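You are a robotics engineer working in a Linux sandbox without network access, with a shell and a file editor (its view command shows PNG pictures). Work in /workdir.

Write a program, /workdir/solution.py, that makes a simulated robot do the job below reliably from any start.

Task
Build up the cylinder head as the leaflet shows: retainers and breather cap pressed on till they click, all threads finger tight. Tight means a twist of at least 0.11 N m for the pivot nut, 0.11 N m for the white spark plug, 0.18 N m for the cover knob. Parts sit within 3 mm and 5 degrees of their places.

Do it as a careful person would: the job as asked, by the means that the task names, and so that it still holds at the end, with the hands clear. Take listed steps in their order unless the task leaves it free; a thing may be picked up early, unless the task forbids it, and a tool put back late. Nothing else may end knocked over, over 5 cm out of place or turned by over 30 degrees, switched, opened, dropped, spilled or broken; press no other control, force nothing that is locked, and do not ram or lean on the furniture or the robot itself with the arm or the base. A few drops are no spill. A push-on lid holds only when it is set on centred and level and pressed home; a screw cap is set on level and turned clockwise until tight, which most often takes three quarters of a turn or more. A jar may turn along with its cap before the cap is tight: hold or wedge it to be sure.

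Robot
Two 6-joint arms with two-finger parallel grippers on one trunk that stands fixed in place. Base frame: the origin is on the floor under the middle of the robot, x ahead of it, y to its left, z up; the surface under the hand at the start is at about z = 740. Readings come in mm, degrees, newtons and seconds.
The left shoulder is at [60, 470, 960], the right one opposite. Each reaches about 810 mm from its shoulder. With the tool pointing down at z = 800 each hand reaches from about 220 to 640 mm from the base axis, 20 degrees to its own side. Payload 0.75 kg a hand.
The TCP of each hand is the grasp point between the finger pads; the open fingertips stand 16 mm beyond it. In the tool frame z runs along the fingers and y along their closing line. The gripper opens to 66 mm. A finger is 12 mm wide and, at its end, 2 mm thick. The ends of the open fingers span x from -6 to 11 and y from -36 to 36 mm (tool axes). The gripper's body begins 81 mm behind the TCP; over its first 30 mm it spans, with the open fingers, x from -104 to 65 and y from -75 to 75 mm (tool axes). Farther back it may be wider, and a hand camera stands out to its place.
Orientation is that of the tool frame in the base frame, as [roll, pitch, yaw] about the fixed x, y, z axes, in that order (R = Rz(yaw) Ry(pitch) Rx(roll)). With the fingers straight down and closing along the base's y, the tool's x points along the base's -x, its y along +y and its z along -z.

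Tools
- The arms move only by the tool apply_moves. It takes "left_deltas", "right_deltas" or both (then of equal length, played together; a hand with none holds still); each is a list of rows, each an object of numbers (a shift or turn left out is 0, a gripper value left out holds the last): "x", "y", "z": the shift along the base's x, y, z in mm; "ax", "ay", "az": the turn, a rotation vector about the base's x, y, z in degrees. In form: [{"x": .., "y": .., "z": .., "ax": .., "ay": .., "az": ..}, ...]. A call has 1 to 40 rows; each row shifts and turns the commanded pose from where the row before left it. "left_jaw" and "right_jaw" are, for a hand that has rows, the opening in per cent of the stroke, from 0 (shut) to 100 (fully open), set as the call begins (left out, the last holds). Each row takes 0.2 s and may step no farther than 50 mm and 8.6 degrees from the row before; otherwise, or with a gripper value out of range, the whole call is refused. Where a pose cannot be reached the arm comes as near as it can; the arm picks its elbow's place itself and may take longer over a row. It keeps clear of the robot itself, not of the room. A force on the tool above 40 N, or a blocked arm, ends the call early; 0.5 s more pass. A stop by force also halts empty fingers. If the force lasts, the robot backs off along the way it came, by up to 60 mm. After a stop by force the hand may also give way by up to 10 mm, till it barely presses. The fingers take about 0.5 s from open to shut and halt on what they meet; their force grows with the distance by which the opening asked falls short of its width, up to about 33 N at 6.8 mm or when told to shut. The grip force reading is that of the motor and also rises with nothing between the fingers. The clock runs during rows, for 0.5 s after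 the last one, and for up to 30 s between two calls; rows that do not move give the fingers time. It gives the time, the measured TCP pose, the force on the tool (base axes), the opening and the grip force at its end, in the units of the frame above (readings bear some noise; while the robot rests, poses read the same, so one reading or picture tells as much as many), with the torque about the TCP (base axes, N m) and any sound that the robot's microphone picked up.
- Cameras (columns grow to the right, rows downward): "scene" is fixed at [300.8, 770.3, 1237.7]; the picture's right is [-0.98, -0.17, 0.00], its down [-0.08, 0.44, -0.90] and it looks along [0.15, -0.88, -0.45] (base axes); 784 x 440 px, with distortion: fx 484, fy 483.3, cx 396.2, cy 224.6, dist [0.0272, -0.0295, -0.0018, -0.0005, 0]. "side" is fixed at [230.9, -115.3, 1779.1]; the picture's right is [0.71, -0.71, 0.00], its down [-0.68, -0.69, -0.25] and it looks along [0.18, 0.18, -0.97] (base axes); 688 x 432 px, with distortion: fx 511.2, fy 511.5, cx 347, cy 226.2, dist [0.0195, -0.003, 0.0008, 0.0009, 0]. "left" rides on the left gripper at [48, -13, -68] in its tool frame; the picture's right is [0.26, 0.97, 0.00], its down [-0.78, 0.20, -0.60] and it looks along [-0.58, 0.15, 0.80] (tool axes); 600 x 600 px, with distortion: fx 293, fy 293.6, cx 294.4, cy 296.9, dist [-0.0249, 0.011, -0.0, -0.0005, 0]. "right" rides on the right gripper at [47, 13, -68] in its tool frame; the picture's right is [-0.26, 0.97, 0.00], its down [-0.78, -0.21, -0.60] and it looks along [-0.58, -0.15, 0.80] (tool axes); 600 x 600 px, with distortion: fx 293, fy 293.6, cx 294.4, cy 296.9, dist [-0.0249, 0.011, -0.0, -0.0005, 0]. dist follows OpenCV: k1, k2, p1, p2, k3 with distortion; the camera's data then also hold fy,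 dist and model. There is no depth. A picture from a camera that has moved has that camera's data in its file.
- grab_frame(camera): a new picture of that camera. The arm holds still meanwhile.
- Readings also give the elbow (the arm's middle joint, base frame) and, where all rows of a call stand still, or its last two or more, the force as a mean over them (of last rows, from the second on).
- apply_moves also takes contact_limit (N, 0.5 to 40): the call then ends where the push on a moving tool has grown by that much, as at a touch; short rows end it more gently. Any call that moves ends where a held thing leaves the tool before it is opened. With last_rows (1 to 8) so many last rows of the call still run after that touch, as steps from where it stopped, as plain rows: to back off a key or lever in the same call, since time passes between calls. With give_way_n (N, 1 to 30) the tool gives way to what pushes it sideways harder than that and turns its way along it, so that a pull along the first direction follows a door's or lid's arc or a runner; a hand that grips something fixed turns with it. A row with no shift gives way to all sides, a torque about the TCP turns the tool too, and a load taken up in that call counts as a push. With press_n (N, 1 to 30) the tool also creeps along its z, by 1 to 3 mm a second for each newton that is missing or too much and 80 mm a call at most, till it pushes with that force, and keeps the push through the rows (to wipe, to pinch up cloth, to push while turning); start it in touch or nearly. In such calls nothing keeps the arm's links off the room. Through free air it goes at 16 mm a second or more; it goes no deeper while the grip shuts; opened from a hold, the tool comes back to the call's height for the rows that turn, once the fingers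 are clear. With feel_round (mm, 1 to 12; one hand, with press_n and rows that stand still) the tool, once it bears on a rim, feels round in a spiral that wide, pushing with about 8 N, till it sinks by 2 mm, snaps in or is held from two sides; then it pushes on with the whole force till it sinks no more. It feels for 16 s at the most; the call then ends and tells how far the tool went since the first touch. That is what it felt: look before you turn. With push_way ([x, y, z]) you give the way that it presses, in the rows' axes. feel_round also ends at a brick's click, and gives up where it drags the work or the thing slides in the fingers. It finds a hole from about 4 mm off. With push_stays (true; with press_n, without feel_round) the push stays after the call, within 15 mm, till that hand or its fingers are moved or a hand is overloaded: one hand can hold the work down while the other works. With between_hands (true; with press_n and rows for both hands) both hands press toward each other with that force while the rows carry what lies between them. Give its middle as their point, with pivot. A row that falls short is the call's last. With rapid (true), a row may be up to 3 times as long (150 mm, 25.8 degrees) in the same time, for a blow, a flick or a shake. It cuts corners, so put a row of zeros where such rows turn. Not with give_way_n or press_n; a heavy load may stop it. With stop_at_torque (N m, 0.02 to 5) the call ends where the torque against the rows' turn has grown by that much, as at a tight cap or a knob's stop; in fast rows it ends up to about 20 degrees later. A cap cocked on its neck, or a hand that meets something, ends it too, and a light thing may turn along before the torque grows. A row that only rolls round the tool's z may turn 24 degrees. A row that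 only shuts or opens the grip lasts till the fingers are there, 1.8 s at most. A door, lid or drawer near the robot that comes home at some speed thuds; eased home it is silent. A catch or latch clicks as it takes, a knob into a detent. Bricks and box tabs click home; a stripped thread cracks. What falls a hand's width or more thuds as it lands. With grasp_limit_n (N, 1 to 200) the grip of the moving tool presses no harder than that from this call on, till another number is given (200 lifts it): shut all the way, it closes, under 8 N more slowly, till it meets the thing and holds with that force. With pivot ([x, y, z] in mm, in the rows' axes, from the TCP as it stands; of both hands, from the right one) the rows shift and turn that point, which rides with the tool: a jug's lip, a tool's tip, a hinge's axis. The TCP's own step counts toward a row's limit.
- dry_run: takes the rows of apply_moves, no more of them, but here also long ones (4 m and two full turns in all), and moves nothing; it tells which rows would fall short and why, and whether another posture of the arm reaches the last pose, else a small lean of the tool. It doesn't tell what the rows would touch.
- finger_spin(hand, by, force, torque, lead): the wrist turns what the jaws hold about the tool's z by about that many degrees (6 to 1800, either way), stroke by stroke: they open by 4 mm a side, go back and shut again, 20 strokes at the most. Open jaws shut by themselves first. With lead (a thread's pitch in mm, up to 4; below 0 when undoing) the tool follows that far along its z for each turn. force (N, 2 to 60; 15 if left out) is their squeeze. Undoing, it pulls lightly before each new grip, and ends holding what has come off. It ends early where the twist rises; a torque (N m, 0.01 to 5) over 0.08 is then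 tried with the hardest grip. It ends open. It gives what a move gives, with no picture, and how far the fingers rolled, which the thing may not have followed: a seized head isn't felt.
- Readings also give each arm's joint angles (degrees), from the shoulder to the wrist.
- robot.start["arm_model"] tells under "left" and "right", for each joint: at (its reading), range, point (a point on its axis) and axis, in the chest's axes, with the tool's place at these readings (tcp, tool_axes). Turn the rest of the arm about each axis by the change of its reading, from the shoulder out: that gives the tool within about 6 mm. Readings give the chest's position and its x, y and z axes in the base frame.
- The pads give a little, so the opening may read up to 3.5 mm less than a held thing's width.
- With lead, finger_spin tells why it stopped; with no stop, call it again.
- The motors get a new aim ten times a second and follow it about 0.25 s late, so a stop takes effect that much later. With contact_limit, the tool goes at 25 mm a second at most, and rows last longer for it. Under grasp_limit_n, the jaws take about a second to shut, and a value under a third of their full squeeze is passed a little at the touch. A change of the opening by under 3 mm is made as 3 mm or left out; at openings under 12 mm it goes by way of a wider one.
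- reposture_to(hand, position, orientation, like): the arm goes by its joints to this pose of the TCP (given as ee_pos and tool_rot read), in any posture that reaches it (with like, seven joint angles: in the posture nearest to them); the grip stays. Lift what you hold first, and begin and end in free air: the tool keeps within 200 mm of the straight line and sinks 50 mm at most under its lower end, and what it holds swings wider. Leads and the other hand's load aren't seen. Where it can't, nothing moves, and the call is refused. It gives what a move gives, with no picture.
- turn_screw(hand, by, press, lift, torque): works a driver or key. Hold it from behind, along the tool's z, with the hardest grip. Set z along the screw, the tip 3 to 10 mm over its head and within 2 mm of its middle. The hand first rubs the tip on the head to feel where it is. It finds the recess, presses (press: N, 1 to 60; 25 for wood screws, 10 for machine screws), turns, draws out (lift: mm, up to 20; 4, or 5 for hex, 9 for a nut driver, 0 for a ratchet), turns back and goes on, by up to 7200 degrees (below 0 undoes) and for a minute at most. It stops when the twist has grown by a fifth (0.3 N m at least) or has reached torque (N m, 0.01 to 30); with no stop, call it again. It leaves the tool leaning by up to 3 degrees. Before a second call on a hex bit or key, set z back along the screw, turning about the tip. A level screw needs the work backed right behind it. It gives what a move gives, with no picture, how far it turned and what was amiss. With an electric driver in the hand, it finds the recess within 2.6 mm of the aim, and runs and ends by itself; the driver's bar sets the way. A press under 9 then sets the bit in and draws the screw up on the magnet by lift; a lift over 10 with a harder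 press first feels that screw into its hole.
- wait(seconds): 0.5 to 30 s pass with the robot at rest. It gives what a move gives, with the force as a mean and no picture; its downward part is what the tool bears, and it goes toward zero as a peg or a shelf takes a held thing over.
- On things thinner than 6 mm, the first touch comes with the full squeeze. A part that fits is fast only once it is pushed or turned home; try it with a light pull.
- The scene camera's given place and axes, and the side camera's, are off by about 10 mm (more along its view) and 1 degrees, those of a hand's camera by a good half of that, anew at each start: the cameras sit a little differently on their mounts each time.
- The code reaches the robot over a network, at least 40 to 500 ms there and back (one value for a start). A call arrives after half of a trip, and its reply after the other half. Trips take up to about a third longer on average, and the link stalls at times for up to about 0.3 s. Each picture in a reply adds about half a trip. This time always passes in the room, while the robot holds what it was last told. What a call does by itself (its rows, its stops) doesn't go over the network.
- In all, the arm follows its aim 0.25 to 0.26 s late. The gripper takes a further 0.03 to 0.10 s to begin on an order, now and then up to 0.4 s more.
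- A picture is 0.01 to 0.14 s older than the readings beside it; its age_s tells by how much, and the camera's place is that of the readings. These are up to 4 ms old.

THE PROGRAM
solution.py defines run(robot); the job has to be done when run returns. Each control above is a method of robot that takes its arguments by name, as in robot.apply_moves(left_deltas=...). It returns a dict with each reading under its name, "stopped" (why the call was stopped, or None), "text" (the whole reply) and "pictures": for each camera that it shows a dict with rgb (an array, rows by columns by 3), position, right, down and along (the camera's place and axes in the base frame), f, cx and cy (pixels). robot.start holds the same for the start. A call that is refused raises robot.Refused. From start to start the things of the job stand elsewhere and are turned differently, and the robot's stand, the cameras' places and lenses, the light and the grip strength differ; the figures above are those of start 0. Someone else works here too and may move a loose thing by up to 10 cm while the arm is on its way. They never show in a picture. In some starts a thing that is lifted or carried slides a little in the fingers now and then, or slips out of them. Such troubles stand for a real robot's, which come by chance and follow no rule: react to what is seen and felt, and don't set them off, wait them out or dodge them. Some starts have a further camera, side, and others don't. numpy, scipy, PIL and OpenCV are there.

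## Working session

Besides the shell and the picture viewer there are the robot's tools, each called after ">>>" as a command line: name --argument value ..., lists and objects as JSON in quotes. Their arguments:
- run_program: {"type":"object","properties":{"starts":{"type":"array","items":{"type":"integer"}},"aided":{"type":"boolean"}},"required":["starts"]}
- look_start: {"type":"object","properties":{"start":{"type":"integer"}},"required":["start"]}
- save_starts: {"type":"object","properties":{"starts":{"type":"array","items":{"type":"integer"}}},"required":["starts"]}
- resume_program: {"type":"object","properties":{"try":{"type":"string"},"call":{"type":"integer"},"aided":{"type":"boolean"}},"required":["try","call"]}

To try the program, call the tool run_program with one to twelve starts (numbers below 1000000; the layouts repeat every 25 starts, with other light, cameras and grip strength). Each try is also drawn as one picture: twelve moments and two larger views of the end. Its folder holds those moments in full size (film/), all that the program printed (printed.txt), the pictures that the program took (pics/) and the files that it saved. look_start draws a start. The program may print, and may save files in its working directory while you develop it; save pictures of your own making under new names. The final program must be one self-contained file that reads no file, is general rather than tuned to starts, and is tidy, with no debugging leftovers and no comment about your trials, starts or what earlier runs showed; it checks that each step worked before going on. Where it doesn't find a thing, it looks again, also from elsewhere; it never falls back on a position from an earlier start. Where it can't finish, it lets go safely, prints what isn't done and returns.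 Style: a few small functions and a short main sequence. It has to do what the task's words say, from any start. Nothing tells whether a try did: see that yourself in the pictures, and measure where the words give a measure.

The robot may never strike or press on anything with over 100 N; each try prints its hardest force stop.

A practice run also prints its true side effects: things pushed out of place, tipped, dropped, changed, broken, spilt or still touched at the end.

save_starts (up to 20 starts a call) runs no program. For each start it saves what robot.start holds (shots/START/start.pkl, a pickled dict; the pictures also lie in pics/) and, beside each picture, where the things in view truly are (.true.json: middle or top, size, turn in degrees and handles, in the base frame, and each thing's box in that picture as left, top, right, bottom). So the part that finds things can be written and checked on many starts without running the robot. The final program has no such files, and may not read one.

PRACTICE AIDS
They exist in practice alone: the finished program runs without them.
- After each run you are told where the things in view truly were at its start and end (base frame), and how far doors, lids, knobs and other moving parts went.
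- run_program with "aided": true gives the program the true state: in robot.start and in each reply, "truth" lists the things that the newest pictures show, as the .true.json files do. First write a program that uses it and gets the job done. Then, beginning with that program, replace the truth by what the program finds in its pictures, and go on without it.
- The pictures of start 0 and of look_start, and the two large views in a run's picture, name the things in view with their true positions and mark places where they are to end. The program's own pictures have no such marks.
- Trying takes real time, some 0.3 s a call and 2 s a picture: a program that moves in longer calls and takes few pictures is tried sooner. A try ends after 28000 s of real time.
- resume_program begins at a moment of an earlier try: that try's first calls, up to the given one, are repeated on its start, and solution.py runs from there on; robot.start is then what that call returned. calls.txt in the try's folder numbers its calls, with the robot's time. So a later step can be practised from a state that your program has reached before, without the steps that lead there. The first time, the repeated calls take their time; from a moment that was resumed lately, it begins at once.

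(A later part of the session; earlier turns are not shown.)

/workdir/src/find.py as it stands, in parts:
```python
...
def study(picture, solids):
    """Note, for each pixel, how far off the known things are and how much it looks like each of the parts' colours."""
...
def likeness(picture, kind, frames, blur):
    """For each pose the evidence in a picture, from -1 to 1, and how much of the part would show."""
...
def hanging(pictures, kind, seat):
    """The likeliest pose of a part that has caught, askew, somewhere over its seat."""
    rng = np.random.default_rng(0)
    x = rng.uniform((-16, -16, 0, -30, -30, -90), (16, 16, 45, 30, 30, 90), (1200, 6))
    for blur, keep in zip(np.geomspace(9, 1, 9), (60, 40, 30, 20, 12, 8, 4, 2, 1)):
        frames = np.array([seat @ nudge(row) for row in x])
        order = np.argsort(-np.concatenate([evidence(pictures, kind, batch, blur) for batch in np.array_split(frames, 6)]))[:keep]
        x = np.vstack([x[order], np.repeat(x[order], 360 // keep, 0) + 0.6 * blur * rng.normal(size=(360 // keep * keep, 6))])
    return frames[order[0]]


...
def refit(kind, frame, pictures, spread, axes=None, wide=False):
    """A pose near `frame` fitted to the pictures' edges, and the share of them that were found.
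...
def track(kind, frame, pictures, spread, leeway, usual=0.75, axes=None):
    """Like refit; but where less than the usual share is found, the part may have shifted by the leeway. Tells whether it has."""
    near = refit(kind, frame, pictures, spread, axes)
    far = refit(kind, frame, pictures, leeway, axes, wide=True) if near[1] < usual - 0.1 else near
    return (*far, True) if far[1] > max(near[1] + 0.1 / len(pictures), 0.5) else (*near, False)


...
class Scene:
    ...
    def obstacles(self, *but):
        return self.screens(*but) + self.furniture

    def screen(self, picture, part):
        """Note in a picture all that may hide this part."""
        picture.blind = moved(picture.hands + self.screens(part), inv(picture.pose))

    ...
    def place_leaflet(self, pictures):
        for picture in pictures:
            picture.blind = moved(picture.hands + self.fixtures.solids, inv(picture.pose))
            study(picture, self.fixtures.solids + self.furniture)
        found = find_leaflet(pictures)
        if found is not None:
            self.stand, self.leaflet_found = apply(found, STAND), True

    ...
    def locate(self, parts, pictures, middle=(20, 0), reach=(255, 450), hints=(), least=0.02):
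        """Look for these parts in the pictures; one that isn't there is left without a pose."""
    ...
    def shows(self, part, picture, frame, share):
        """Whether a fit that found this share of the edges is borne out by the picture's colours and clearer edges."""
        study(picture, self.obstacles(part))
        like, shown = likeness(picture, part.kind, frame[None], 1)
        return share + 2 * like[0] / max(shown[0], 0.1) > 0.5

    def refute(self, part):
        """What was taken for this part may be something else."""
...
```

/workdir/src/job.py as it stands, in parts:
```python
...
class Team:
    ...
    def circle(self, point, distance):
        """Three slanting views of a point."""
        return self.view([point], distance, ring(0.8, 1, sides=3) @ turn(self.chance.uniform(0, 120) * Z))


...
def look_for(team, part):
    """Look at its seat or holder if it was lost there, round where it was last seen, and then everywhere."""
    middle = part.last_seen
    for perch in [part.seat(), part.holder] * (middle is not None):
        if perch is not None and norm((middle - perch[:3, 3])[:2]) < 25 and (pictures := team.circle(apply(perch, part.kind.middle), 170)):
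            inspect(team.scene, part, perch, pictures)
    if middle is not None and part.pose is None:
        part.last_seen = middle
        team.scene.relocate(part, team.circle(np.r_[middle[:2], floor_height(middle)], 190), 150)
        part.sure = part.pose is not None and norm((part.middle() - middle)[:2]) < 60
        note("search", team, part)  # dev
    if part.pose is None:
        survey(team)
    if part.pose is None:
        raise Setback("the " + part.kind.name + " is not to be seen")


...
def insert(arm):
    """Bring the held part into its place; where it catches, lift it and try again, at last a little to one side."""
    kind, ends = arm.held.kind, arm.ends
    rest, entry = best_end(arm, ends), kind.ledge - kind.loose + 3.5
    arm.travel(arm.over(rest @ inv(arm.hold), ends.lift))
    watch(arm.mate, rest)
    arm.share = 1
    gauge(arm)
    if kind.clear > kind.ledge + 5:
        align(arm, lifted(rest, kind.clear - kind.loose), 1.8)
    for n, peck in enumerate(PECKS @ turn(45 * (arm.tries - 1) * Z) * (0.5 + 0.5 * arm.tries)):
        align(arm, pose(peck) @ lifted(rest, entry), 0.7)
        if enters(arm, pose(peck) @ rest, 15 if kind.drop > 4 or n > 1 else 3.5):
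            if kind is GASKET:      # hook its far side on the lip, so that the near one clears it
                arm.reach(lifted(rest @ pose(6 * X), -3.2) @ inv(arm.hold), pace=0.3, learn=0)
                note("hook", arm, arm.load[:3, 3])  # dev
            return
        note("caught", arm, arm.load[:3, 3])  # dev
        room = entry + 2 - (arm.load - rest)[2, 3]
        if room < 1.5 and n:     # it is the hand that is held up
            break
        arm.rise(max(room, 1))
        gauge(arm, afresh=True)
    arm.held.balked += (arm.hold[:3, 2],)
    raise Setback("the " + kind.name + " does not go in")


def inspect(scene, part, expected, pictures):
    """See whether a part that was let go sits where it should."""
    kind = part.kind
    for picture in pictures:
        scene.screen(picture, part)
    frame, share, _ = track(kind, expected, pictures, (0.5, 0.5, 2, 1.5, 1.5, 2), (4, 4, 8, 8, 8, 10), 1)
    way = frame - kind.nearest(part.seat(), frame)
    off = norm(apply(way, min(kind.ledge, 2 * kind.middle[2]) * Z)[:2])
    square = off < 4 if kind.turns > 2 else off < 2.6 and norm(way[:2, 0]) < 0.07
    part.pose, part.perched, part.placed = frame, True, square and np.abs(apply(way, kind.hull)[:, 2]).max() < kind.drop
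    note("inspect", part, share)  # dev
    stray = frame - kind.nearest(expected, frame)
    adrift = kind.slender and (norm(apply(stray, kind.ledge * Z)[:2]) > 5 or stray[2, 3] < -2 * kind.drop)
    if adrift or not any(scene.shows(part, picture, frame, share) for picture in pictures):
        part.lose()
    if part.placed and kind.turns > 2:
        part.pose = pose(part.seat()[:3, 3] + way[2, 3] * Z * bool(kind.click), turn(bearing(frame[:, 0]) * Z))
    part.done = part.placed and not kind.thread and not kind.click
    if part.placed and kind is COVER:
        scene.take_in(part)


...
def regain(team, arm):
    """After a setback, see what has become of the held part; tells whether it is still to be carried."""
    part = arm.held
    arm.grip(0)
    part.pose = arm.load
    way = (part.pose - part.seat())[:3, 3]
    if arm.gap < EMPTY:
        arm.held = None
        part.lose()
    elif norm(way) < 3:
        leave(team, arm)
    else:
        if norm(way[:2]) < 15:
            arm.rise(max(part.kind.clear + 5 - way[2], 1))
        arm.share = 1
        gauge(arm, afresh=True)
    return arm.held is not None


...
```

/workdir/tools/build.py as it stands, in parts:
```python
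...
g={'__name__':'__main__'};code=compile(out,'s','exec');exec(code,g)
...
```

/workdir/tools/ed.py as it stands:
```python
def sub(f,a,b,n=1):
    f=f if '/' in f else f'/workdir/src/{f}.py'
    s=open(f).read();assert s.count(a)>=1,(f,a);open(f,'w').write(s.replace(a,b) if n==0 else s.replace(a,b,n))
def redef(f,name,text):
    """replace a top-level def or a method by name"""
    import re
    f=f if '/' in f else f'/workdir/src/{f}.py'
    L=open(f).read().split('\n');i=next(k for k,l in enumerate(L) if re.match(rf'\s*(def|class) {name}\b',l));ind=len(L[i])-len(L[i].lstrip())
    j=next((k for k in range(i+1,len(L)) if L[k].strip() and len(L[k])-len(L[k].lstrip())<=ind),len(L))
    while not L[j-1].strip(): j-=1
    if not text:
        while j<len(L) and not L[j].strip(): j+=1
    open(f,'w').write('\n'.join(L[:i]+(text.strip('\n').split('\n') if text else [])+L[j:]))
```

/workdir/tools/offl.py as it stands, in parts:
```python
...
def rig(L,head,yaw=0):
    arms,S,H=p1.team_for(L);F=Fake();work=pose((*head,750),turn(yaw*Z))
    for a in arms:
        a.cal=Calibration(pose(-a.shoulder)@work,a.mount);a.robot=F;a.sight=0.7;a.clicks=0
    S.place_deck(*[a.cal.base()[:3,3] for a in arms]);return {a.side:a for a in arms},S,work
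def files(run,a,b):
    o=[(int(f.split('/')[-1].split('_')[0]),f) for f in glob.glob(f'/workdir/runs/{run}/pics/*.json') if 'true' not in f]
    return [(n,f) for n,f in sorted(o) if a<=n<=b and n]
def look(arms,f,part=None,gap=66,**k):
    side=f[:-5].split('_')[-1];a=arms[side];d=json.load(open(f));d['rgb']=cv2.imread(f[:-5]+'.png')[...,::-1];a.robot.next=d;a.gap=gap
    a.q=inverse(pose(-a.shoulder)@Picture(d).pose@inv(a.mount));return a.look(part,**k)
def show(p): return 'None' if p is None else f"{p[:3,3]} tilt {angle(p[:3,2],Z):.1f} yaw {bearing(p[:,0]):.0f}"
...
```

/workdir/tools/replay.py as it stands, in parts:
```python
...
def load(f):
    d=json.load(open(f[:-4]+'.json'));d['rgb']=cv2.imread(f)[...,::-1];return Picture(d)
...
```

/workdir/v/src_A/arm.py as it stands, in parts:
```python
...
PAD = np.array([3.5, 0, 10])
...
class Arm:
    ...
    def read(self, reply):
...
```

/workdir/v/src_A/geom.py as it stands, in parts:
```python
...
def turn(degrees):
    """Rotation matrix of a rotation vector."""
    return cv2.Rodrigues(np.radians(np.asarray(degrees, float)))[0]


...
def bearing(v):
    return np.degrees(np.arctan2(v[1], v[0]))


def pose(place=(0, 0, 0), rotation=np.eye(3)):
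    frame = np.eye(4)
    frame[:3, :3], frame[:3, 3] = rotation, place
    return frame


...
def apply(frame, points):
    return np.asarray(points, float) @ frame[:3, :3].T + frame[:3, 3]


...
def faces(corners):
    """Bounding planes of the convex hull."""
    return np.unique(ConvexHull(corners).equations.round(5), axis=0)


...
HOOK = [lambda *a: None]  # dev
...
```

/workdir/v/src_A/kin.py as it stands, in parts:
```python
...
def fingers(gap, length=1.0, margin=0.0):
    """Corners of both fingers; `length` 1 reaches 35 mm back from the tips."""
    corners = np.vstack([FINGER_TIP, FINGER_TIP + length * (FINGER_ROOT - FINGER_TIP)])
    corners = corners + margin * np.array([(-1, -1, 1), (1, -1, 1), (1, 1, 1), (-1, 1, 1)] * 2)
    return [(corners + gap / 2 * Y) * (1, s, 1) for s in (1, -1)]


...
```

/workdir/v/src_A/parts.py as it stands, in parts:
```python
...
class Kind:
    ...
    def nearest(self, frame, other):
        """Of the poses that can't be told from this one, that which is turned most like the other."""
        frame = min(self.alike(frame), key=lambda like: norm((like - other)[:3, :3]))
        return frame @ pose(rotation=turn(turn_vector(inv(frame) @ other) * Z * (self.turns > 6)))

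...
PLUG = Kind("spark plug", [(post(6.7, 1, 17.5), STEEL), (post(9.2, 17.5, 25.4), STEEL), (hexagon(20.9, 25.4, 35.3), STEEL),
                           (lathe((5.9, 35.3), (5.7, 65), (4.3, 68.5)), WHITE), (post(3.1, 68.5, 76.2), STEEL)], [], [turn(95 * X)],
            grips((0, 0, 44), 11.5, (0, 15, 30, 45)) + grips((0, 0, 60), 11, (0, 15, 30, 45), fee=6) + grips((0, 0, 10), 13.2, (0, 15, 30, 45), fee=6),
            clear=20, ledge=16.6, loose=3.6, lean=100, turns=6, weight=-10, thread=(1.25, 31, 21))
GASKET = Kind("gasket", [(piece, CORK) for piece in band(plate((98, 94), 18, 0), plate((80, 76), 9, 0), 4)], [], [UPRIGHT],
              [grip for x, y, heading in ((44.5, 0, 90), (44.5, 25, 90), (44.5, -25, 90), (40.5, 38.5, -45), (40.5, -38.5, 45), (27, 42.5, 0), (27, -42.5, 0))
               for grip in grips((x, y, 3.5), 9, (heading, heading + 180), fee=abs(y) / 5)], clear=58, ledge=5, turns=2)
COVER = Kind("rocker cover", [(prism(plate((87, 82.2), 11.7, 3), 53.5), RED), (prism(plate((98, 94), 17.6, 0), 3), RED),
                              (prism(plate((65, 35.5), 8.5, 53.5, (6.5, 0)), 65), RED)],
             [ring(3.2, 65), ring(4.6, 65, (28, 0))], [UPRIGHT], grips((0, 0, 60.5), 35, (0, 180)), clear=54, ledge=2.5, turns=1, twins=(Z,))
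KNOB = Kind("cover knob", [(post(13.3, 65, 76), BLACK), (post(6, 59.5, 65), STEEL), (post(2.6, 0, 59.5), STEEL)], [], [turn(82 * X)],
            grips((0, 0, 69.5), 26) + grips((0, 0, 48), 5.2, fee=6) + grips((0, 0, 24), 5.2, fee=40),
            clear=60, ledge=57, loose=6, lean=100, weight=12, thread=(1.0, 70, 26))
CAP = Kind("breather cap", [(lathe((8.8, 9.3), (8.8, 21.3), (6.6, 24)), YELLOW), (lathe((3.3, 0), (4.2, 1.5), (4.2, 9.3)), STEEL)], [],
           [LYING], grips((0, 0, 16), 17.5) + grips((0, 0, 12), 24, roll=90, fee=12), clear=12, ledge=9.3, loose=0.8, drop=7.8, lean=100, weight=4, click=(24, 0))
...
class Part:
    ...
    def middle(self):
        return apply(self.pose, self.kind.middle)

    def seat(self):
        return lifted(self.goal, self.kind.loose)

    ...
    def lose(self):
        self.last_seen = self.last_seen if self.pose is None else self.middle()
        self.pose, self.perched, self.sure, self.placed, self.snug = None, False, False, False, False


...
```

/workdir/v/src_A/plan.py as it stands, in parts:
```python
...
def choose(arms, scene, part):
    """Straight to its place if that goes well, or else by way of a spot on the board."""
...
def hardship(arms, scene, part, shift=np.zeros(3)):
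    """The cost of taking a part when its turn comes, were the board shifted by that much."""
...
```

View /workdir/v/c2.png

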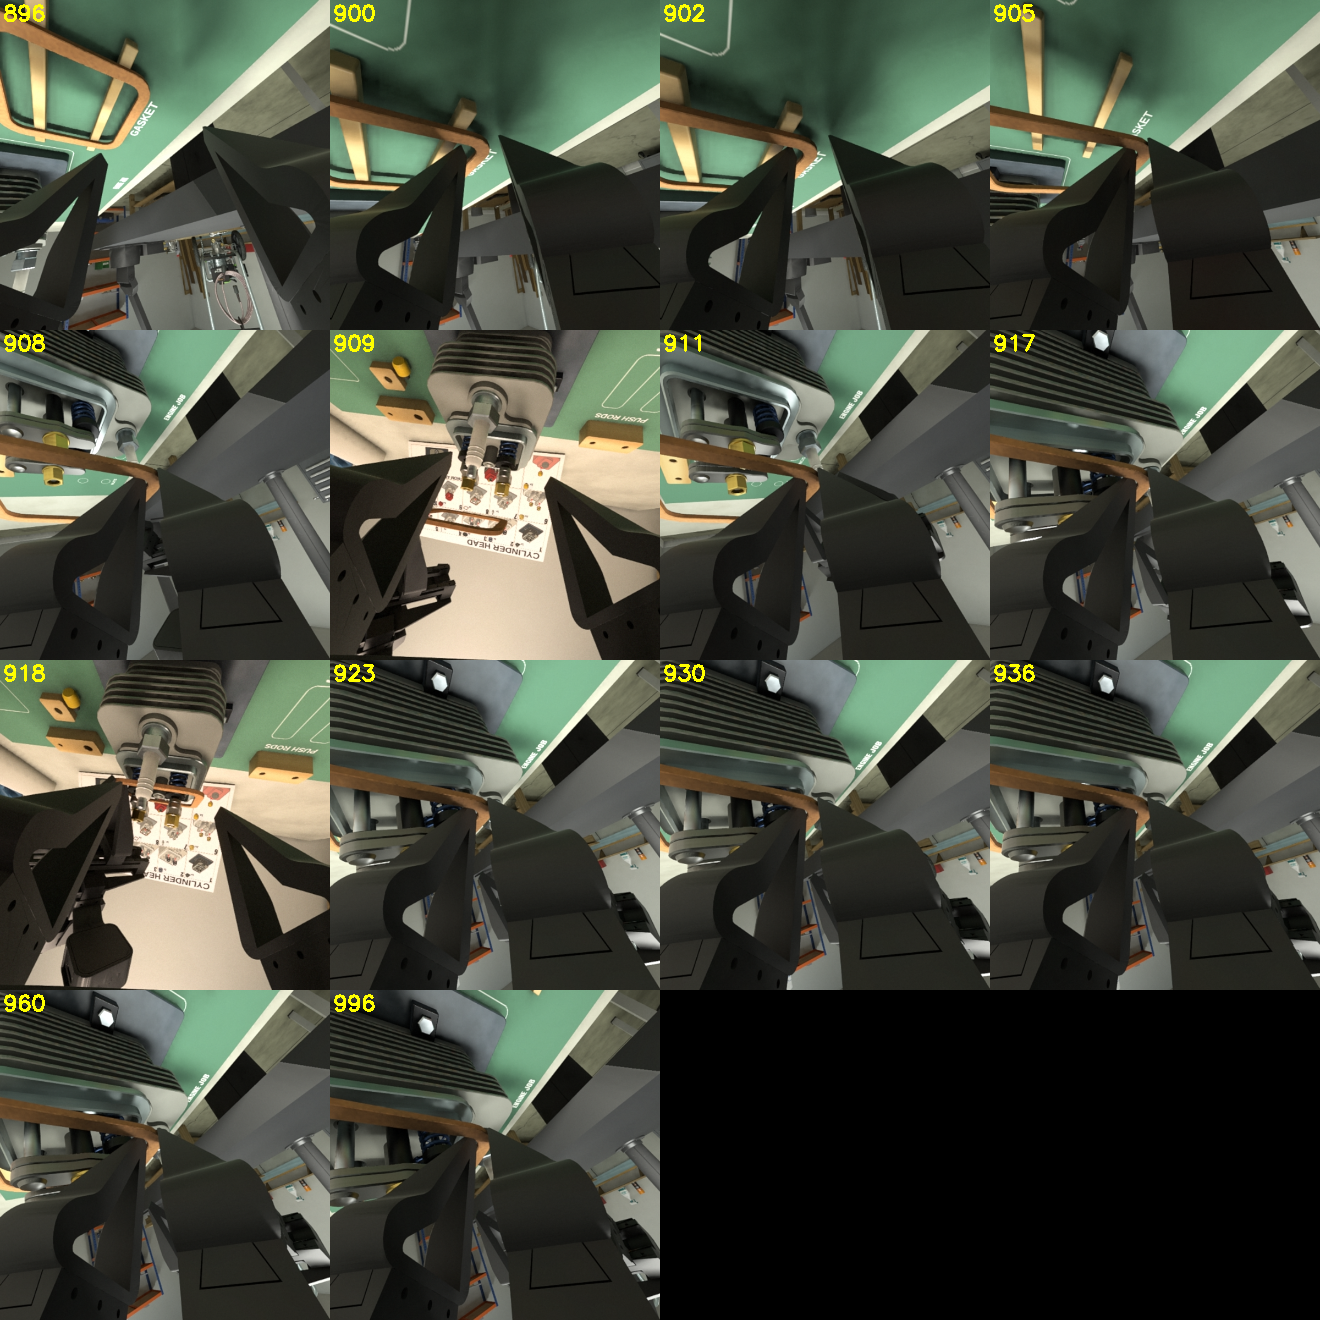

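```bash
cd /workdir; python3 - <<'E'
import sys; sys.path.insert(0,'tools')
from ed import *
sub('find','''    """The likeliest pose of a part that has caught, askew, somewhere over its seat."""''','''    """The likeliest pose of a part that has caught askew somewhere over its seat, and the share of its edges that were found."""''')
sub('find','(-16, -16, 0, -30, -30, -90), (16, 16, 45, 30, 30, 90)','(-16, -16, 0, -30, -30, -45), (16, 16, 45, 30, 30, 45)')
sub('find','''    return frames[order[0]]
''','''    return refit(kind, frames[order[0]], pictures, (3, 3, 3, 4, 4, 4))
''')
sub('job','''    way = frame - kind.nearest(part.seat(), frame)
    off =''','''    if kind is GASKET and not any([scene.shows(part, picture, frame, share - 0.25) for picture in pictures]):
        frame, share = max((frame, share), hanging(pictures, kind, part.seat()), key=lambda found: found[1])
    way = frame - kind.nearest(part.seat(), frame)
    off =''')
sub('job','''norm((middle - perch[:3, 3])[:2]) < 25 and (pictures := team.circle(apply(perch, part.kind.middle), 170)):
            inspect(team.scene, part, perch, pictures)''','''norm((middle - perch[:3, 3])[:2]) < (90 if part.kind is GASKET else 25):
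            if pictures := team.circle(apply(perch, part.kind.middle), 170):
                inspect(team.scene, part, perch, pictures)''')
sub('job','''        if norm(way[:2]) < 15:
''','''        if norm(way[:2]) < (60 if part.kind in (GASKET, COVER) else 15):
''')
sub('job','''        room = entry + 2 - (arm.load - rest)[2, 3]
''','''        if kind is GASKET and n and norm((arm.load - rest)[:3, 3] / (1, 1, 2.5)) < 9:    # let it fall; a push brings it home
            return
        room = entry + 2 - (arm.load - rest)[2, 3]
''')
E
grep -n "^CAP" -A3 src/parts.py; sed -n '/^def press/,/^def twist/p' src/job.py; grep -n "    def view" -A22 src/job.py
cat > tools/r210c.py <<'E'
from offl import *
import pickle,time,job
HOOK[0]=lambda t,*a: t=='inspect' and print('   share',round(a[1],2),end=' ')
H=job.hanging
def hang(*a): r=H(*a);print('[hanging %.2f]'%r[1],end='');return r
job.hanging=hang
arms,S,work=rig(10,(426,-66),1);run='033_start210';g=next(p for p in S.parts if p.kind is GASKET)
for p in S.parts: p.lose()
for p in S.parts[:11]: p.pose,p.perched=p.goal,True
for n,f in files(run,1098,1124): p=look(arms,f,fit_fingers=True)
for ns in((1096,),(1096,1098,1102),(1125,1127,1129),(1342,1344,1346),(1373,1375,1378),(894,),(894,896)):
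    pics=[look(arms,files(run,n,n)[0][1],g) for n in ns];t=time.time()
    inspect(S,g,g.goal,pics);print(ns,show(g.pose),g.placed,g.perched,f't {time.time()-t:.1f}',flush=True)
    if g.pose is not None and ns[0]==1125: print('  shove way',turn(90 * round(bearing(g.pose[:, 2]) / 90) * Z) @ X)
    g.lose()
E
cat > tools/r220.py <<'E'
from offl import *
import time
arms,S,work=rig(20,(455,-200));run='033_start220'
for p in S.parts: p.lose()
pics=[look(arms,f,fit_fingers=n<6) for n,f in files(run,1,26)]
S.place_leaflet(pics[-12:]);plug=next(p for p in S.parts if p.kind is PLUG);knob=next(p for p in S.parts if p.kind is KNOB)
for a,b in((1,26),(717,749),(781,805)):
    pics=[look(arms,f) for n,f in files(run,a,b)][-12:];t=time.time()
    S.locate([p for p in S.parts if a==1 or p.kind in(PLUG,KNOB,GASKET,COVER,CAP)],pics);print(a,'plug',plug.pose is not None and plug.middle(),show(plug.pose),getattr(plug,'score',0),'knob',show(knob.pose),time.time()-t,flush=True)
    for p in S.parts[:10]: p.pose,p.perched=p.goal,True
pl=choose(list(arms.values()),S,plug);print('plan',pl.arm.side,pl.cost,pl.ends.final,apply(pl.grasp.tool,PAD),(pl.start@pl.grasp.tool)[:3,2]*57,pl.grasp.gap,'hardship',hardship(list(arms.values()),S,plug))
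E
export OMP_NUM_THREADS=1 OPENBLAS_NUM_THREADS=1; (timeout 200 python3 tools/r210c.py > v/a.txt 2>&1 & timeout 200 python3 tools/r220.py > v/b.txt 2>&1; wait); cat v/a.txt v/b.txt | cut -c1-300
```

```text
103:CAP = Kind("breather cap", [(lathe((8.8, 9.3), (8.8, 21.3), (6.6, 24)), YELLOW), (lathe((3.3, 0), (4.2, 1.5), (4.2, 9.3)), STEEL)], [],
104-           [LYING], grips((0, 0, 16), 17.5) + grips((0, 0, 12), 24, roll=90, fee=12), clear=12, ledge=9.3, loose=0.8, drop=7.8, lean=100, weight=4, click=(24, 0))
105-
106-
def press(team, part):
    """Push on the middle of the part with the fingers' edge, harder and harder till it clicks; one that has clicked gets a firm push."""
    (height, gap), clicks = part.kind.click, max(team.clicks(), 0)
    tools = np.vstack([leaning(spun(lifted(part.pose, height)), lean, FINGER_EDGE) for lean in range(9, 50, 8)])
    arm, tool = approach(team.arms, team.scene.relief(part), tools, gap)
    if arm is None:
        raise Setback("no hand can press the " + part.kind.name)
    team.use(arm).travel(arm.over(tool, 40), jaw=gap)
    guide(arm, lifted(tool, 4), FINGER_EDGE, 0.8)
    arm.move([arm.steer(tool, FINGER_EDGE)], push=arm.lean_on(-2 * Z, FINGER_EDGE), learn=0)
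    touch, start = arm.q, arm.tool
    for force in (12, 17, 22, 27, 31):
        if team.clicks() > clicks or (clicks and force > 22):
            break
        drift = (apply(arm.tool - start, FINGER_EDGE) * (1, 1, 0)).clip(-2, 2)
        arm.move([touch], pace=0.3, push=arm.lean_on(-force * Z - drift, FINGER_EDGE), learn=0)
        note("press", arm, force)  # dev
    arm.relax()
    arm.rise(40)
    if team.clicks() < 1:
        team.tally["press", part] += 1
        if part.kind.sided and team.tally["press", part] % 3 == 0:      # then it sits upside down
            part.pose, part.placed = part.pose @ about(part.kind.middle, 180 * X), False
        raise Setback("the " + part.kind.name + " does not click")
    part.settle_in()
    part.done = True


def twist(arm, tools, gap, pace, torque=TIGHT):
64:    def view(self, points, distance=270, sides=[None]):
65-        """Pictures of each point from each side."""
66-        found = [vantage(self.arms, self.scene, np.array(point, float), distance, side) for point in points for side in sides]
67-        pictures = []
68-        for arm, tool in sorted(found, key=lambda station: station[0] is not self.active):
69-            with suppress(Setback):
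70-                if arm:
71-                    self.use(arm).travel(arm.joints(tool), jaw=STROKE)
72-                    pictures.append(arm.look(fit_fingers=True))
73-        return [picture for picture in pictures if picture.share >= 0.5]
74-
75-    def circle(self, point, distance):
76-        """Three slanting views of a point."""
77-        return self.view([point], distance, ring(0.8, 1, sides=3) @ turn(self.chance.uniform(0, 120) * Z))
78-
79-
80-def survey(team):
81-    pictures = team.view(SURVEY)
82-    team.scene.place_deck(*[arm.cal.base()[:3, 3] for arm in team.arms])
83-    team.scene.place_leaflet(pictures)
84-    team.scene.locate([part for part in team.scene.parts if not part.perched and not part.sure], pictures)
85-    note("survey", team)  # dev
86-
   share 0.96 (1096,) [ 20.3   5.8 105.8] tilt 6.2 yaw 6 False True t 1.0
   share 0.82 (1096, 1098, 1102) [ 19.9   5.3 105.1] tilt 6.6 yaw 7 False True t 2.0
   share 0.9 (1125, 1127, 1129) [ 19.7   6.  103.8] tilt 6.2 yaw 6 False True t 2.1
  shove way [0. 1. 0.]
[hanging 0.80]   share 0.8 (1342, 1344, 1346) [ 18.1  -6.3 127.8] tilt 34.4 yaw 20 False True t 4.6
[hanging 0.88]   share 0.88 (1373, 1375, 1378) [ 17.8  -5.9 127.7] tilt 35.1 yaw 19 False True t 4.5
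   share 0.88 (894,) [17.8 -0.4 94.1] tilt 0.4 yaw -0 False True t 0.8
   share 0.83 (894, 896) [18.1 -0.6 94.4] tilt 0.6 yaw -0 False True t 1.2
1 plug [ 156.6 -142.5    0.6] [ 118.6 -143.1    7.3] tilt 100.1 yaw 80 0.16324745202748672 knob [189.1 -60.8  -6.5] tilt 80.1 yaw 72 24.32745623588562
717 plug [ 157.8 -142.6    0.9] [ 119.7 -143.1    6.9] tilt 99.0 yaw 59 0.217677860849472 knob [190.1 -61.4  -7.9] tilt 79.2 yaw 73 15.50260066986084
781 plug [ 157.1 -142.4    0.8] [ 119.  -142.9    7. ] tilt 99.3 yaw 89 0.18148932891862088 knob [190.1 -60.7  -8.3] tilt 78.9 yaw 74 15.189294815063477
plan right 41.761916907379785 False [ 0.  0. 10.] [ -9.2  -1.7 -56.2] 28.17735227816636 hardship 9.451169700544613
```

```bash
cd /workdir; cat > tools/gm.py <<'E'
from offl import *
import pickle,re,os
arms,S,work=rig(10,(426,-66),1);g=next(p for p in S.parts if p.kind is GASKET)
for p in S.parts: p.lose()
for p in S.parts[:11]: p.pose,p.perched=p.goal,True
for d in sorted(glob.glob('runs/030_start*'))[int(sys.argv[1])::2]:
    L=open(d+'/log.txt').read().splitlines();cur=None;calls=[];bare=[]
    for l in L:
        if ' == ' in l:
            new=l.split()[2]
            if new.startswith('gasket') and not bare: bare=[int(l.split()[0])]
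            cur=new
        if ' inspect' in l and cur.startswith('gasket'): calls.append((int(l.split()[0]),l.split()[3]))
    if not calls: continue
    log=pickle.load(open(d+'/log.pkl','rb'));notes=[e for e in log if e['name']=='note' and 'pose' in e and 'share' in e]
    for c,placed in calls+[(bare[0],'BARE')]:
        o=[]
        for e in [e for e in notes if e['call']<=c][-(1 if placed=='BARE' else 2):]:
            f=glob.glob(f"{d}/pics/{e['call']:03d}_{e['side']}.png")
            if not f or e['held']: continue
            p=p1.load(f[0]);p.pose=e['pose'];p.hands=[faces(apply(e['tool'],b)) for b in fingers(e['gap'],2.2,.5)];S.screen(p,g);study(p,S.obstacles(g))
            fr,sh,_=track(GASKET,g.goal,[p],(.5,.5,2,1.5,1.5,2),(4,4,8,8,8,10),1);like,shown=likeness(p,GASKET,fr[None],1)
            o.append(f"z {fr[2,3]-98:.1f} sh {sh:.2f} like {like[0]/max(shown[0],.1):.2f} shown {shown[0]:.2f}")
        print(d[-3:],c,placed,o,flush=True)
E
export OMP_NUM_THREADS=1 OPENBLAS_NUM_THREADS=1; (timeout 100 python3 tools/gm.py 0 > v/a.txt 2>&1 & timeout 100 python3 tools/gm.py 1 > v/b.txt 2>&1; wait); cat v/a.txt v/b.txt | cut -c1-200; grep -n "drop" src/parts.py | head -3
```

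```text
176 713 True []
176 650 BARE []
184 801 False ['z 0.5 sh 0.15 like -0.92 shown 0.64']
184 809 False []
184 833 True ['z -1.6 sh 0.41 like -0.89 shown 0.58']
184 762 BARE []
188 784 False []
188 793 False ['z 2.5 sh 0.15 like -0.92 shown 0.75']
188 816 True []
188 748 BARE ['z -0.9 sh 0.30 like -0.82 shown 0.51']
192 733 True []
192 685 BARE []
178 747 True []
178 707 BARE []
182 673 True []
182 636 BARE []
187 796 True []
187 756 BARE []
189 749 True []
189 713 BARE []
193 843 True ['z -1.9 sh 0.27 like -0.84 shown 0.54']
193 810 BARE []
20:    drop: float = 3.3       # how far from that rest it may seem, and yet be in
75:              grips((0, 0, 15), 19) + grips((0, 0, 10.5), 21, roll=90, fee=12), clear=35, ledge=32, drop=7, topple=24, reversible=True, coiled=True)
77:                grips((0, 0, 6.3), 20) + grips((0, 0, 0.8), 20), clear=13, ledge=9.7, loose=1, drop=8, topple=44,
```

```bash
cd /workdir; python3 - <<'E'
s=open('tools/gm.py').read()
s=s.replace("notes=[e for e in log","""fs=[f[:-5]+'.png' for n,f in files(d[5:],1,9999)];k=-1
    for e in log:
        k+=e['name']=='grab_frame';e['k']=k
    notes=[e for e in log""").replace("""f=glob.glob(f"{d}/pics/{e['call']:03d}_{e['side']}.png")""","f=fs[e['k']:e['k']+1];assert e['side'] in f[0]")
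open('tools/gm.py','w').write(s)
E
export OMP_NUM_THREADS=1 OPENBLAS_NUM_THREADS=1; (timeout 100 python3 tools/gm.py 0 > v/a.txt 2>&1 & timeout 100 python3 tools/gm.py 1 > v/b.txt 2>&1; wait); cat v/a.txt v/b.txt | cut -c1-200
```

```text
176 713 True ['z -0.2 sh 0.95 like 0.55 shown 0.64', 'z 0.3 sh 0.95 like 0.33 shown 0.72']
176 650 BARE ['z -3.2 sh 0.94 like -0.06 shown 0.38']
184 801 False ['z 1.2 sh 0.89 like 0.55 shown 0.65', 'z 5.8 sh 0.95 like 0.59 shown 0.67']
184 809 False ['z 4.9 sh 0.86 like 0.63 shown 0.63', 'z 4.8 sh 0.89 like 0.63 shown 0.59']
184 833 True ['z -0.2 sh 0.75 like 0.47 shown 0.55', 'z 0.4 sh 0.85 like 0.49 shown 0.63']
184 762 BARE ['z -2.0 sh 0.94 like -0.20 shown 0.40']
188 784 False ['z 3.9 sh 0.80 like 0.53 shown 0.59', 'z 4.5 sh 0.98 like 0.59 shown 0.63']
188 793 False ['z 3.6 sh 0.89 like 0.53 shown 0.74', 'z 3.7 sh 0.96 like 0.64 shown 0.64']
188 816 True ['z -2.6 sh 0.89 like 0.30 shown 0.73', 'z -0.3 sh 0.91 like 0.55 shown 0.62']
188 748 BARE ['z -3.7 sh 0.87 like -0.25 shown 0.45']
192 733 True ['z -0.3 sh 0.91 like 0.53 shown 0.57', 'z 0.1 sh 0.98 like 0.52 shown 0.65']
192 685 BARE ['z -4.1 sh 0.99 like -0.25 shown 0.45']
178 747 True ['z 0.5 sh 0.95 like 0.46 shown 0.64', 'z 0.4 sh 0.98 like 0.44 shown 0.66']
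178 707 BARE ['z -2.8 sh 0.90 like -0.23 shown 0.37']
182 673 True ['z 0.1 sh 0.97 like 0.59 shown 0.62', 'z 0.1 sh 0.98 like 0.47 shown 0.62']
182 636 BARE ['z -1.6 sh 0.97 like -0.15 shown 0.39']
187 796 True ['z 0.3 sh 0.86 like 0.01 shown 0.62', 'z 0.1 sh 0.97 like 0.50 shown 0.61']
187 756 BARE ['z -2.3 sh 0.89 like -0.17 shown 0.37']
189 749 True ['z -0.1 sh 0.94 like 0.48 shown 0.62', 'z -0.4 sh 0.97 like 0.28 shown 0.58']
189 713 BARE ['z -2.9 sh 0.97 like 0.06 shown 0.27']
193 843 True ['z -0.6 sh 0.87 like 0.35 shown 0.59', 'z 0.4 sh 0.91 like 0.46 shown 0.65']
193 810 BARE ['z -1.6 sh 0.90 like -0.41 shown 0.24']
```

```bash
cd /workdir; python3 - <<'E'
import sys; sys.path.insert(0,'tools')
from ed import *
sub('find','''        like, shown = likeness(picture, part.kind, frame[None], 1)
        return share +''','''        like, shown = likeness(picture, part.kind, frame[None], 1)
        if part.kind is GASKET and 0 < (low := (part.goal - frame)[2, 3] + 1) < 20:     # the bare flange has the same edges, lower down
            share -= 0.2 * low
        return share +''')
sub('job','''max((frame, share), hanging(pictures, kind, part.seat()), key=lambda found: found[1])''','''hanging(pictures, kind, part.seat())''')
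s=open('tools/gm.py').read()
s=s.replace('''            o.append(''','''            t=time.time();inspect(S,g,g.goal,[p]);o.append(f"{g.placed}/{None if g.pose is None else round(g.pose[2,3]-98,1)} {time.time()-t:.1f}s");g.lose()
            0 and o.append(''').replace('import pickle,re,os','import pickle,re,os,time')
open('tools/gm.py','w').write(s)
E
sed -n '/^def inspect/,/^def leave/p' src/job.py | head -12; grep -n "def lose" -A6 src/*.py
export OMP_NUM_THREADS=1 OPENBLAS_NUM_THREADS=1; (timeout 100 python3 tools/gm.py 0 > v/a.txt 2>&1 & timeout 100 python3 tools/gm.py 1 > v/b.txt 2>&1 &  timeout 100 python3 tools/r210c.py > v/c.txt 2>&1; wait); cat v/a.txt v/b.txt v/c.txt | cut -c1-200
```

```text
def inspect(scene, part, expected, pictures):
    """See whether a part that was let go sits where it should."""
    kind = part.kind
    for picture in pictures:
        scene.screen(picture, part)
    frame, share, _ = track(kind, expected, pictures, (0.5, 0.5, 2, 1.5, 1.5, 2), (4, 4, 8, 8, 8, 10), 1)
    if kind is GASKET and not any([scene.shows(part, picture, frame, share - 0.25) for picture in pictures]):
        frame, share = hanging(pictures, kind, part.seat())
    way = frame - kind.nearest(part.seat(), frame)
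    off = norm(apply(way, min(kind.ledge, 2 * kind.middle[2]) * Z)[:2])
    square = off < 4 if kind.turns > 2 else off < 2.6 and norm(way[:2, 0]) < 0.07
    part.pose, part.perched, part.placed = frame, True, square and np.abs(apply(way, kind.hull)[:, 2]).max() < kind.drop
src/parts.py:139:    def lose(self):
src/parts.py-140-        self.last_seen = self.last_seen if self.pose is None else self.middle()
src/parts.py-141-        self.pose, self.perched, self.sure, self.placed, self.snug = None, False, False, False, False
src/parts.py-142-
src/parts.py-143-
src/parts.py-144-def parts_list():
src/parts.py-145-    """In the leaflet's order."""
176 713 True ['True/-0.2 1.1s', 'True/0.3 1.1s']
176 650 BARE ['False/2.7 2.2s']
184 801 False ['True/1.2 0.8s', 'False/5.8 1.3s']
184 809 False ['False/4.9 1.3s', 'False/4.8 1.3s']
184 833 True ['True/-0.2 0.8s', 'True/0.4 1.3s']
184 762 BARE ['False/2.0 1.6s']
188 784 False ['False/3.9 1.6s', 'False/4.5 1.3s']
188 793 False ['False/3.6 1.6s', 'False/3.7 1.7s']
188 816 True ['True/-2.6 1.0s', 'True/-0.3 1.0s']
188 748 BARE ['False/None 2.6s']
192 733 True ['True/-0.3 1.1s', 'True/0.1 1.1s']
192 685 BARE ['False/-24.3 1.6s']
178 747 True ['True/0.5 1.2s', 'True/0.4 0.7s']
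178 707 BARE ['False/None 2.6s']
182 673 True ['True/0.1 1.3s', 'True/0.1 1.0s']
182 636 BARE ['False/5.3 2.7s']
187 796 True ['False/None 3.1s', 'True/0.1 1.5s']
187 756 BARE ['False/-0.7 3.3s']
189 749 True ['True/-0.1 1.0s', 'True/-0.4 1.4s']
189 713 BARE ['False/25.6 3.1s']
193 843 True ['True/-0.6 1.8s', 'True/0.4 1.2s']
193 810 BARE ['False/-20.5 2.5s']
   share 0.96 (1096,) [ 20.3   5.8 105.8] tilt 6.2 yaw 6 False True t 1.7
   share 0.82 (1096, 1098, 1102) [ 19.9   5.3 105.1] tilt 6.6 yaw 7 False True t 2.8
   share 0.9 (1125, 1127, 1129) [ 19.7   6.  103.8] tilt 6.2 yaw 6 False True t 3.4
  shove way [0. 1. 0.]
[hanging 0.80]   share 0.8 (1342, 1344, 1346) [ 18.1  -6.3 127.8] tilt 34.4 yaw 20 False True t 5.4
[hanging 0.88]   share 0.88 (1373, 1375, 1378) [ 17.8  -5.9 127.7] tilt 35.1 yaw 19 False True t 5.5
[hanging 1.00]   share 1.0 (894,) [18.8 -0.6 96.5] tilt 12.8 yaw -2 False True t 2.0
[hanging 0.97]   share 0.97 (894, 896) [ 18.3  -1.5 107.2] tilt 21.2 yaw -1 False True t 3.6
```

```bash
cd /workdir; python3 - <<'E'
import sys; sys.path.insert(0,'tools')
from ed import *
sub('job','''    if kind is GASKET and not any([scene.shows(part, picture, frame, share - 0.25) for picture in pictures]):
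        frame, share = hanging(pictures, kind, part.seat())
''','''    if kind is GASKET and not any(scene.shows(part, picture, frame, share - 0.25) for picture in pictures):
        askew = hanging(pictures, kind, part.seat())
        frame = askew if any(scene.shows(part, picture, askew, 0) for picture in pictures) else frame
''')
sub('find','''somewhere over its seat, and the share of its edges that were found."""''','''somewhere over its seat."""''')
sub('find','''pictures, (3, 3, 3, 4, 4, 4))
''','''pictures, (3, 3, 3, 4, 4, 4))[0]
''')
s=open('tools/r210c.py').read().replace("print('[hanging %.2f]'%r[1],end='')","print('[hanging]',[round(float(l[0]/max(s[0],.1)),2) for p in a[0] for l,s in [likeness(p,GASKET,r[None],1)]],end='')").replace("(894,),(894,896))","(894,),(894,896),(1271,1273,1275),(1260,),(1403,),(1427,))")
open('tools/r210c.py','w').write(s)
E
export OMP_NUM_THREADS=1 OPENBLAS_NUM_THREADS=1; (timeout 100 python3 tools/gm.py 0 > v/a.txt 2>&1 & timeout 100 python3 tools/gm.py 1 > v/b.txt 2>&1 &  timeout 100 python3 tools/r210c.py > v/c.txt 2>&1; wait); grep -h "BARE\|None" v/a.txt v/b.txt; cut -c1-200 v/c.txt
```

```text
176 650 BARE ['False/2.7 2.7s']
184 762 BARE ['False/None 2.6s']
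188 748 BARE ['False/None 2.3s']
192 685 BARE ['False/-24.3 1.8s']
178 707 BARE ['False/None 3.9s']
182 636 BARE ['False/None 1.9s']
187 756 BARE ['False/None 4.1s']
189 713 BARE ['False/None 3.4s']
193 810 BARE ['False/None 3.6s']
   share 0.96 (1096,) [ 20.3   5.8 105.8] tilt 6.2 yaw 6 False True t 2.1
   share 0.82 (1096, 1098, 1102) [ 19.9   5.3 105.1] tilt 6.6 yaw 7 False True t 2.5
   share 0.9 (1125, 1127, 1129) [ 19.7   6.  103.8] tilt 6.2 yaw 6 False True t 1.5
  shove way [0. 1. 0.]
[hanging] [0.36, 0.4, 0.53]   share 0.58 (1342, 1344, 1346) [ 18.1  -6.3 127.8] tilt 34.4 yaw 20 False True t 5.8
[hanging] [0.53, 0.43, 0.48]   share 0.76 (1373, 1375, 1378) [ 17.8  -5.9 127.7] tilt 35.1 yaw 19 False True t 7.7
[hanging] [0.2]   share 0.88 (894,) None False False t 2.9
[hanging] [0.02, 0.0]   share 0.83 (894, 896) None False False t 5.0
[hanging] [0.48, 0.0, 0.0]   share 0.7 (1271, 1273, 1275) [ 15.8  -6.9 124.2] tilt 29.6 yaw 19 False True t 4.3
[hanging] [0.51]   share 0.91 (1260,) [ 15.6  -6.2 125.5] tilt 29.7 yaw 20 False True t 1.8
[hanging] [0.03]   share 0.83 (1403,) None False False t 1.8
[hanging] [0.56]   share 0.75 (1427,) [ 16.1  -4.5 128. ] tilt 35.0 yaw 19 False True t 1.8
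```

```bash
cd /workdir; python3 tools/build.py /workdir/solution.py; cp solution.py v/solution_B.py; diff v/solution_A.py solution.py | grep '^>' | cut -c1-170
```

```text
2428 lines 123965 bytes
unused ['run']
> def hanging(pictures, kind, seat):
>     """The likeliest pose of a part that has caught askew somewhere over its seat."""
>     rng = np.random.default_rng(0)
>     x = rng.uniform((-16, -16, 0, -30, -30, -45), (16, 16, 45, 30, 30, 45), (1200, 6))
>     for blur, keep in zip(np.geomspace(9, 1, 9), (60, 40, 30, 20, 12, 8, 4, 2, 1)):
>         frames = np.array([seat @ nudge(row) for row in x])
>         order = np.argsort(-np.concatenate([evidence(pictures, kind, batch, blur) for batch in np.array_split(frames, 6)]))[:keep]
>         x = np.vstack([x[order], np.repeat(x[order], 360 // keep, 0) + 0.6 * blur * rng.normal(size=(360 // keep * keep, 6))])
>     return refit(kind, frames[order[0]], pictures, (3, 3, 3, 4, 4, 4))[0]
> 
> 
>             kin = [part for part in parts if part.kind in group]
>             if self.assign(kin, pictures, middle, reach, hints, least):     # a neighbour that is known no longer misleads
>                 self.assign([part for part in kin if part.pose is None], pictures, middle, reach, hints, max(least, 0.09))
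> 
>     def assign(self, parts, pictures, middle, reach, hints, least):
>         """Give the parts the poses that suit the pictures best, and take them out of these; tells whether any was found."""
>         wanted, leads = Counter(part.kind for part in parts), []
>         for kind, count in wanted.items():
>             places = sightings(pictures, kind, middle, reach)[:2 if hints else 4 + count]
>             leads += self.leads(kind, pictures, [*hints, *places], least)
>         for score, kind, frame in allot(leads, wanted):
>             part = next(part for part in parts if part.kind is kind and part.pose is None)
>             part.pose = kind.nearest(frame, np.eye(4)) if kind.sided else frame
>             for picture in pictures:
>                 hide(picture, part.solids())
>         return bool(leads)
>         if part.kind is GASKET and 0 < (low := (part.goal - frame)[2, 3] + 1) < 20:     # the bare flange has the same edges, lower down
>             share -= 0.2 * low
>         if perch is not None and norm((middle - perch[:3, 3])[:2]) < (90 if part.kind is GASKET else 25):
>             if pictures := team.circle(apply(perch, part.kind.middle), 170):
>                 inspect(team.scene, part, perch, pictures)
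>         if kind is GASKET and n and norm((arm.load - rest)[:3, 3] / (1, 1, 2.5)) < 9:    # let it fall; a push brings it home
>             return
>     if kind is GASKET and not any(scene.shows(part, picture, frame, share - 0.25) for picture in pictures):
>         askew = hanging(pictures, kind, part.seat())
>         frame = askew if any(scene.shows(part, picture, askew, 0) for picture in pictures) else frame
>         if norm(way[:2]) < (60 if part.kind in (GASKET, COVER) else 15):
```

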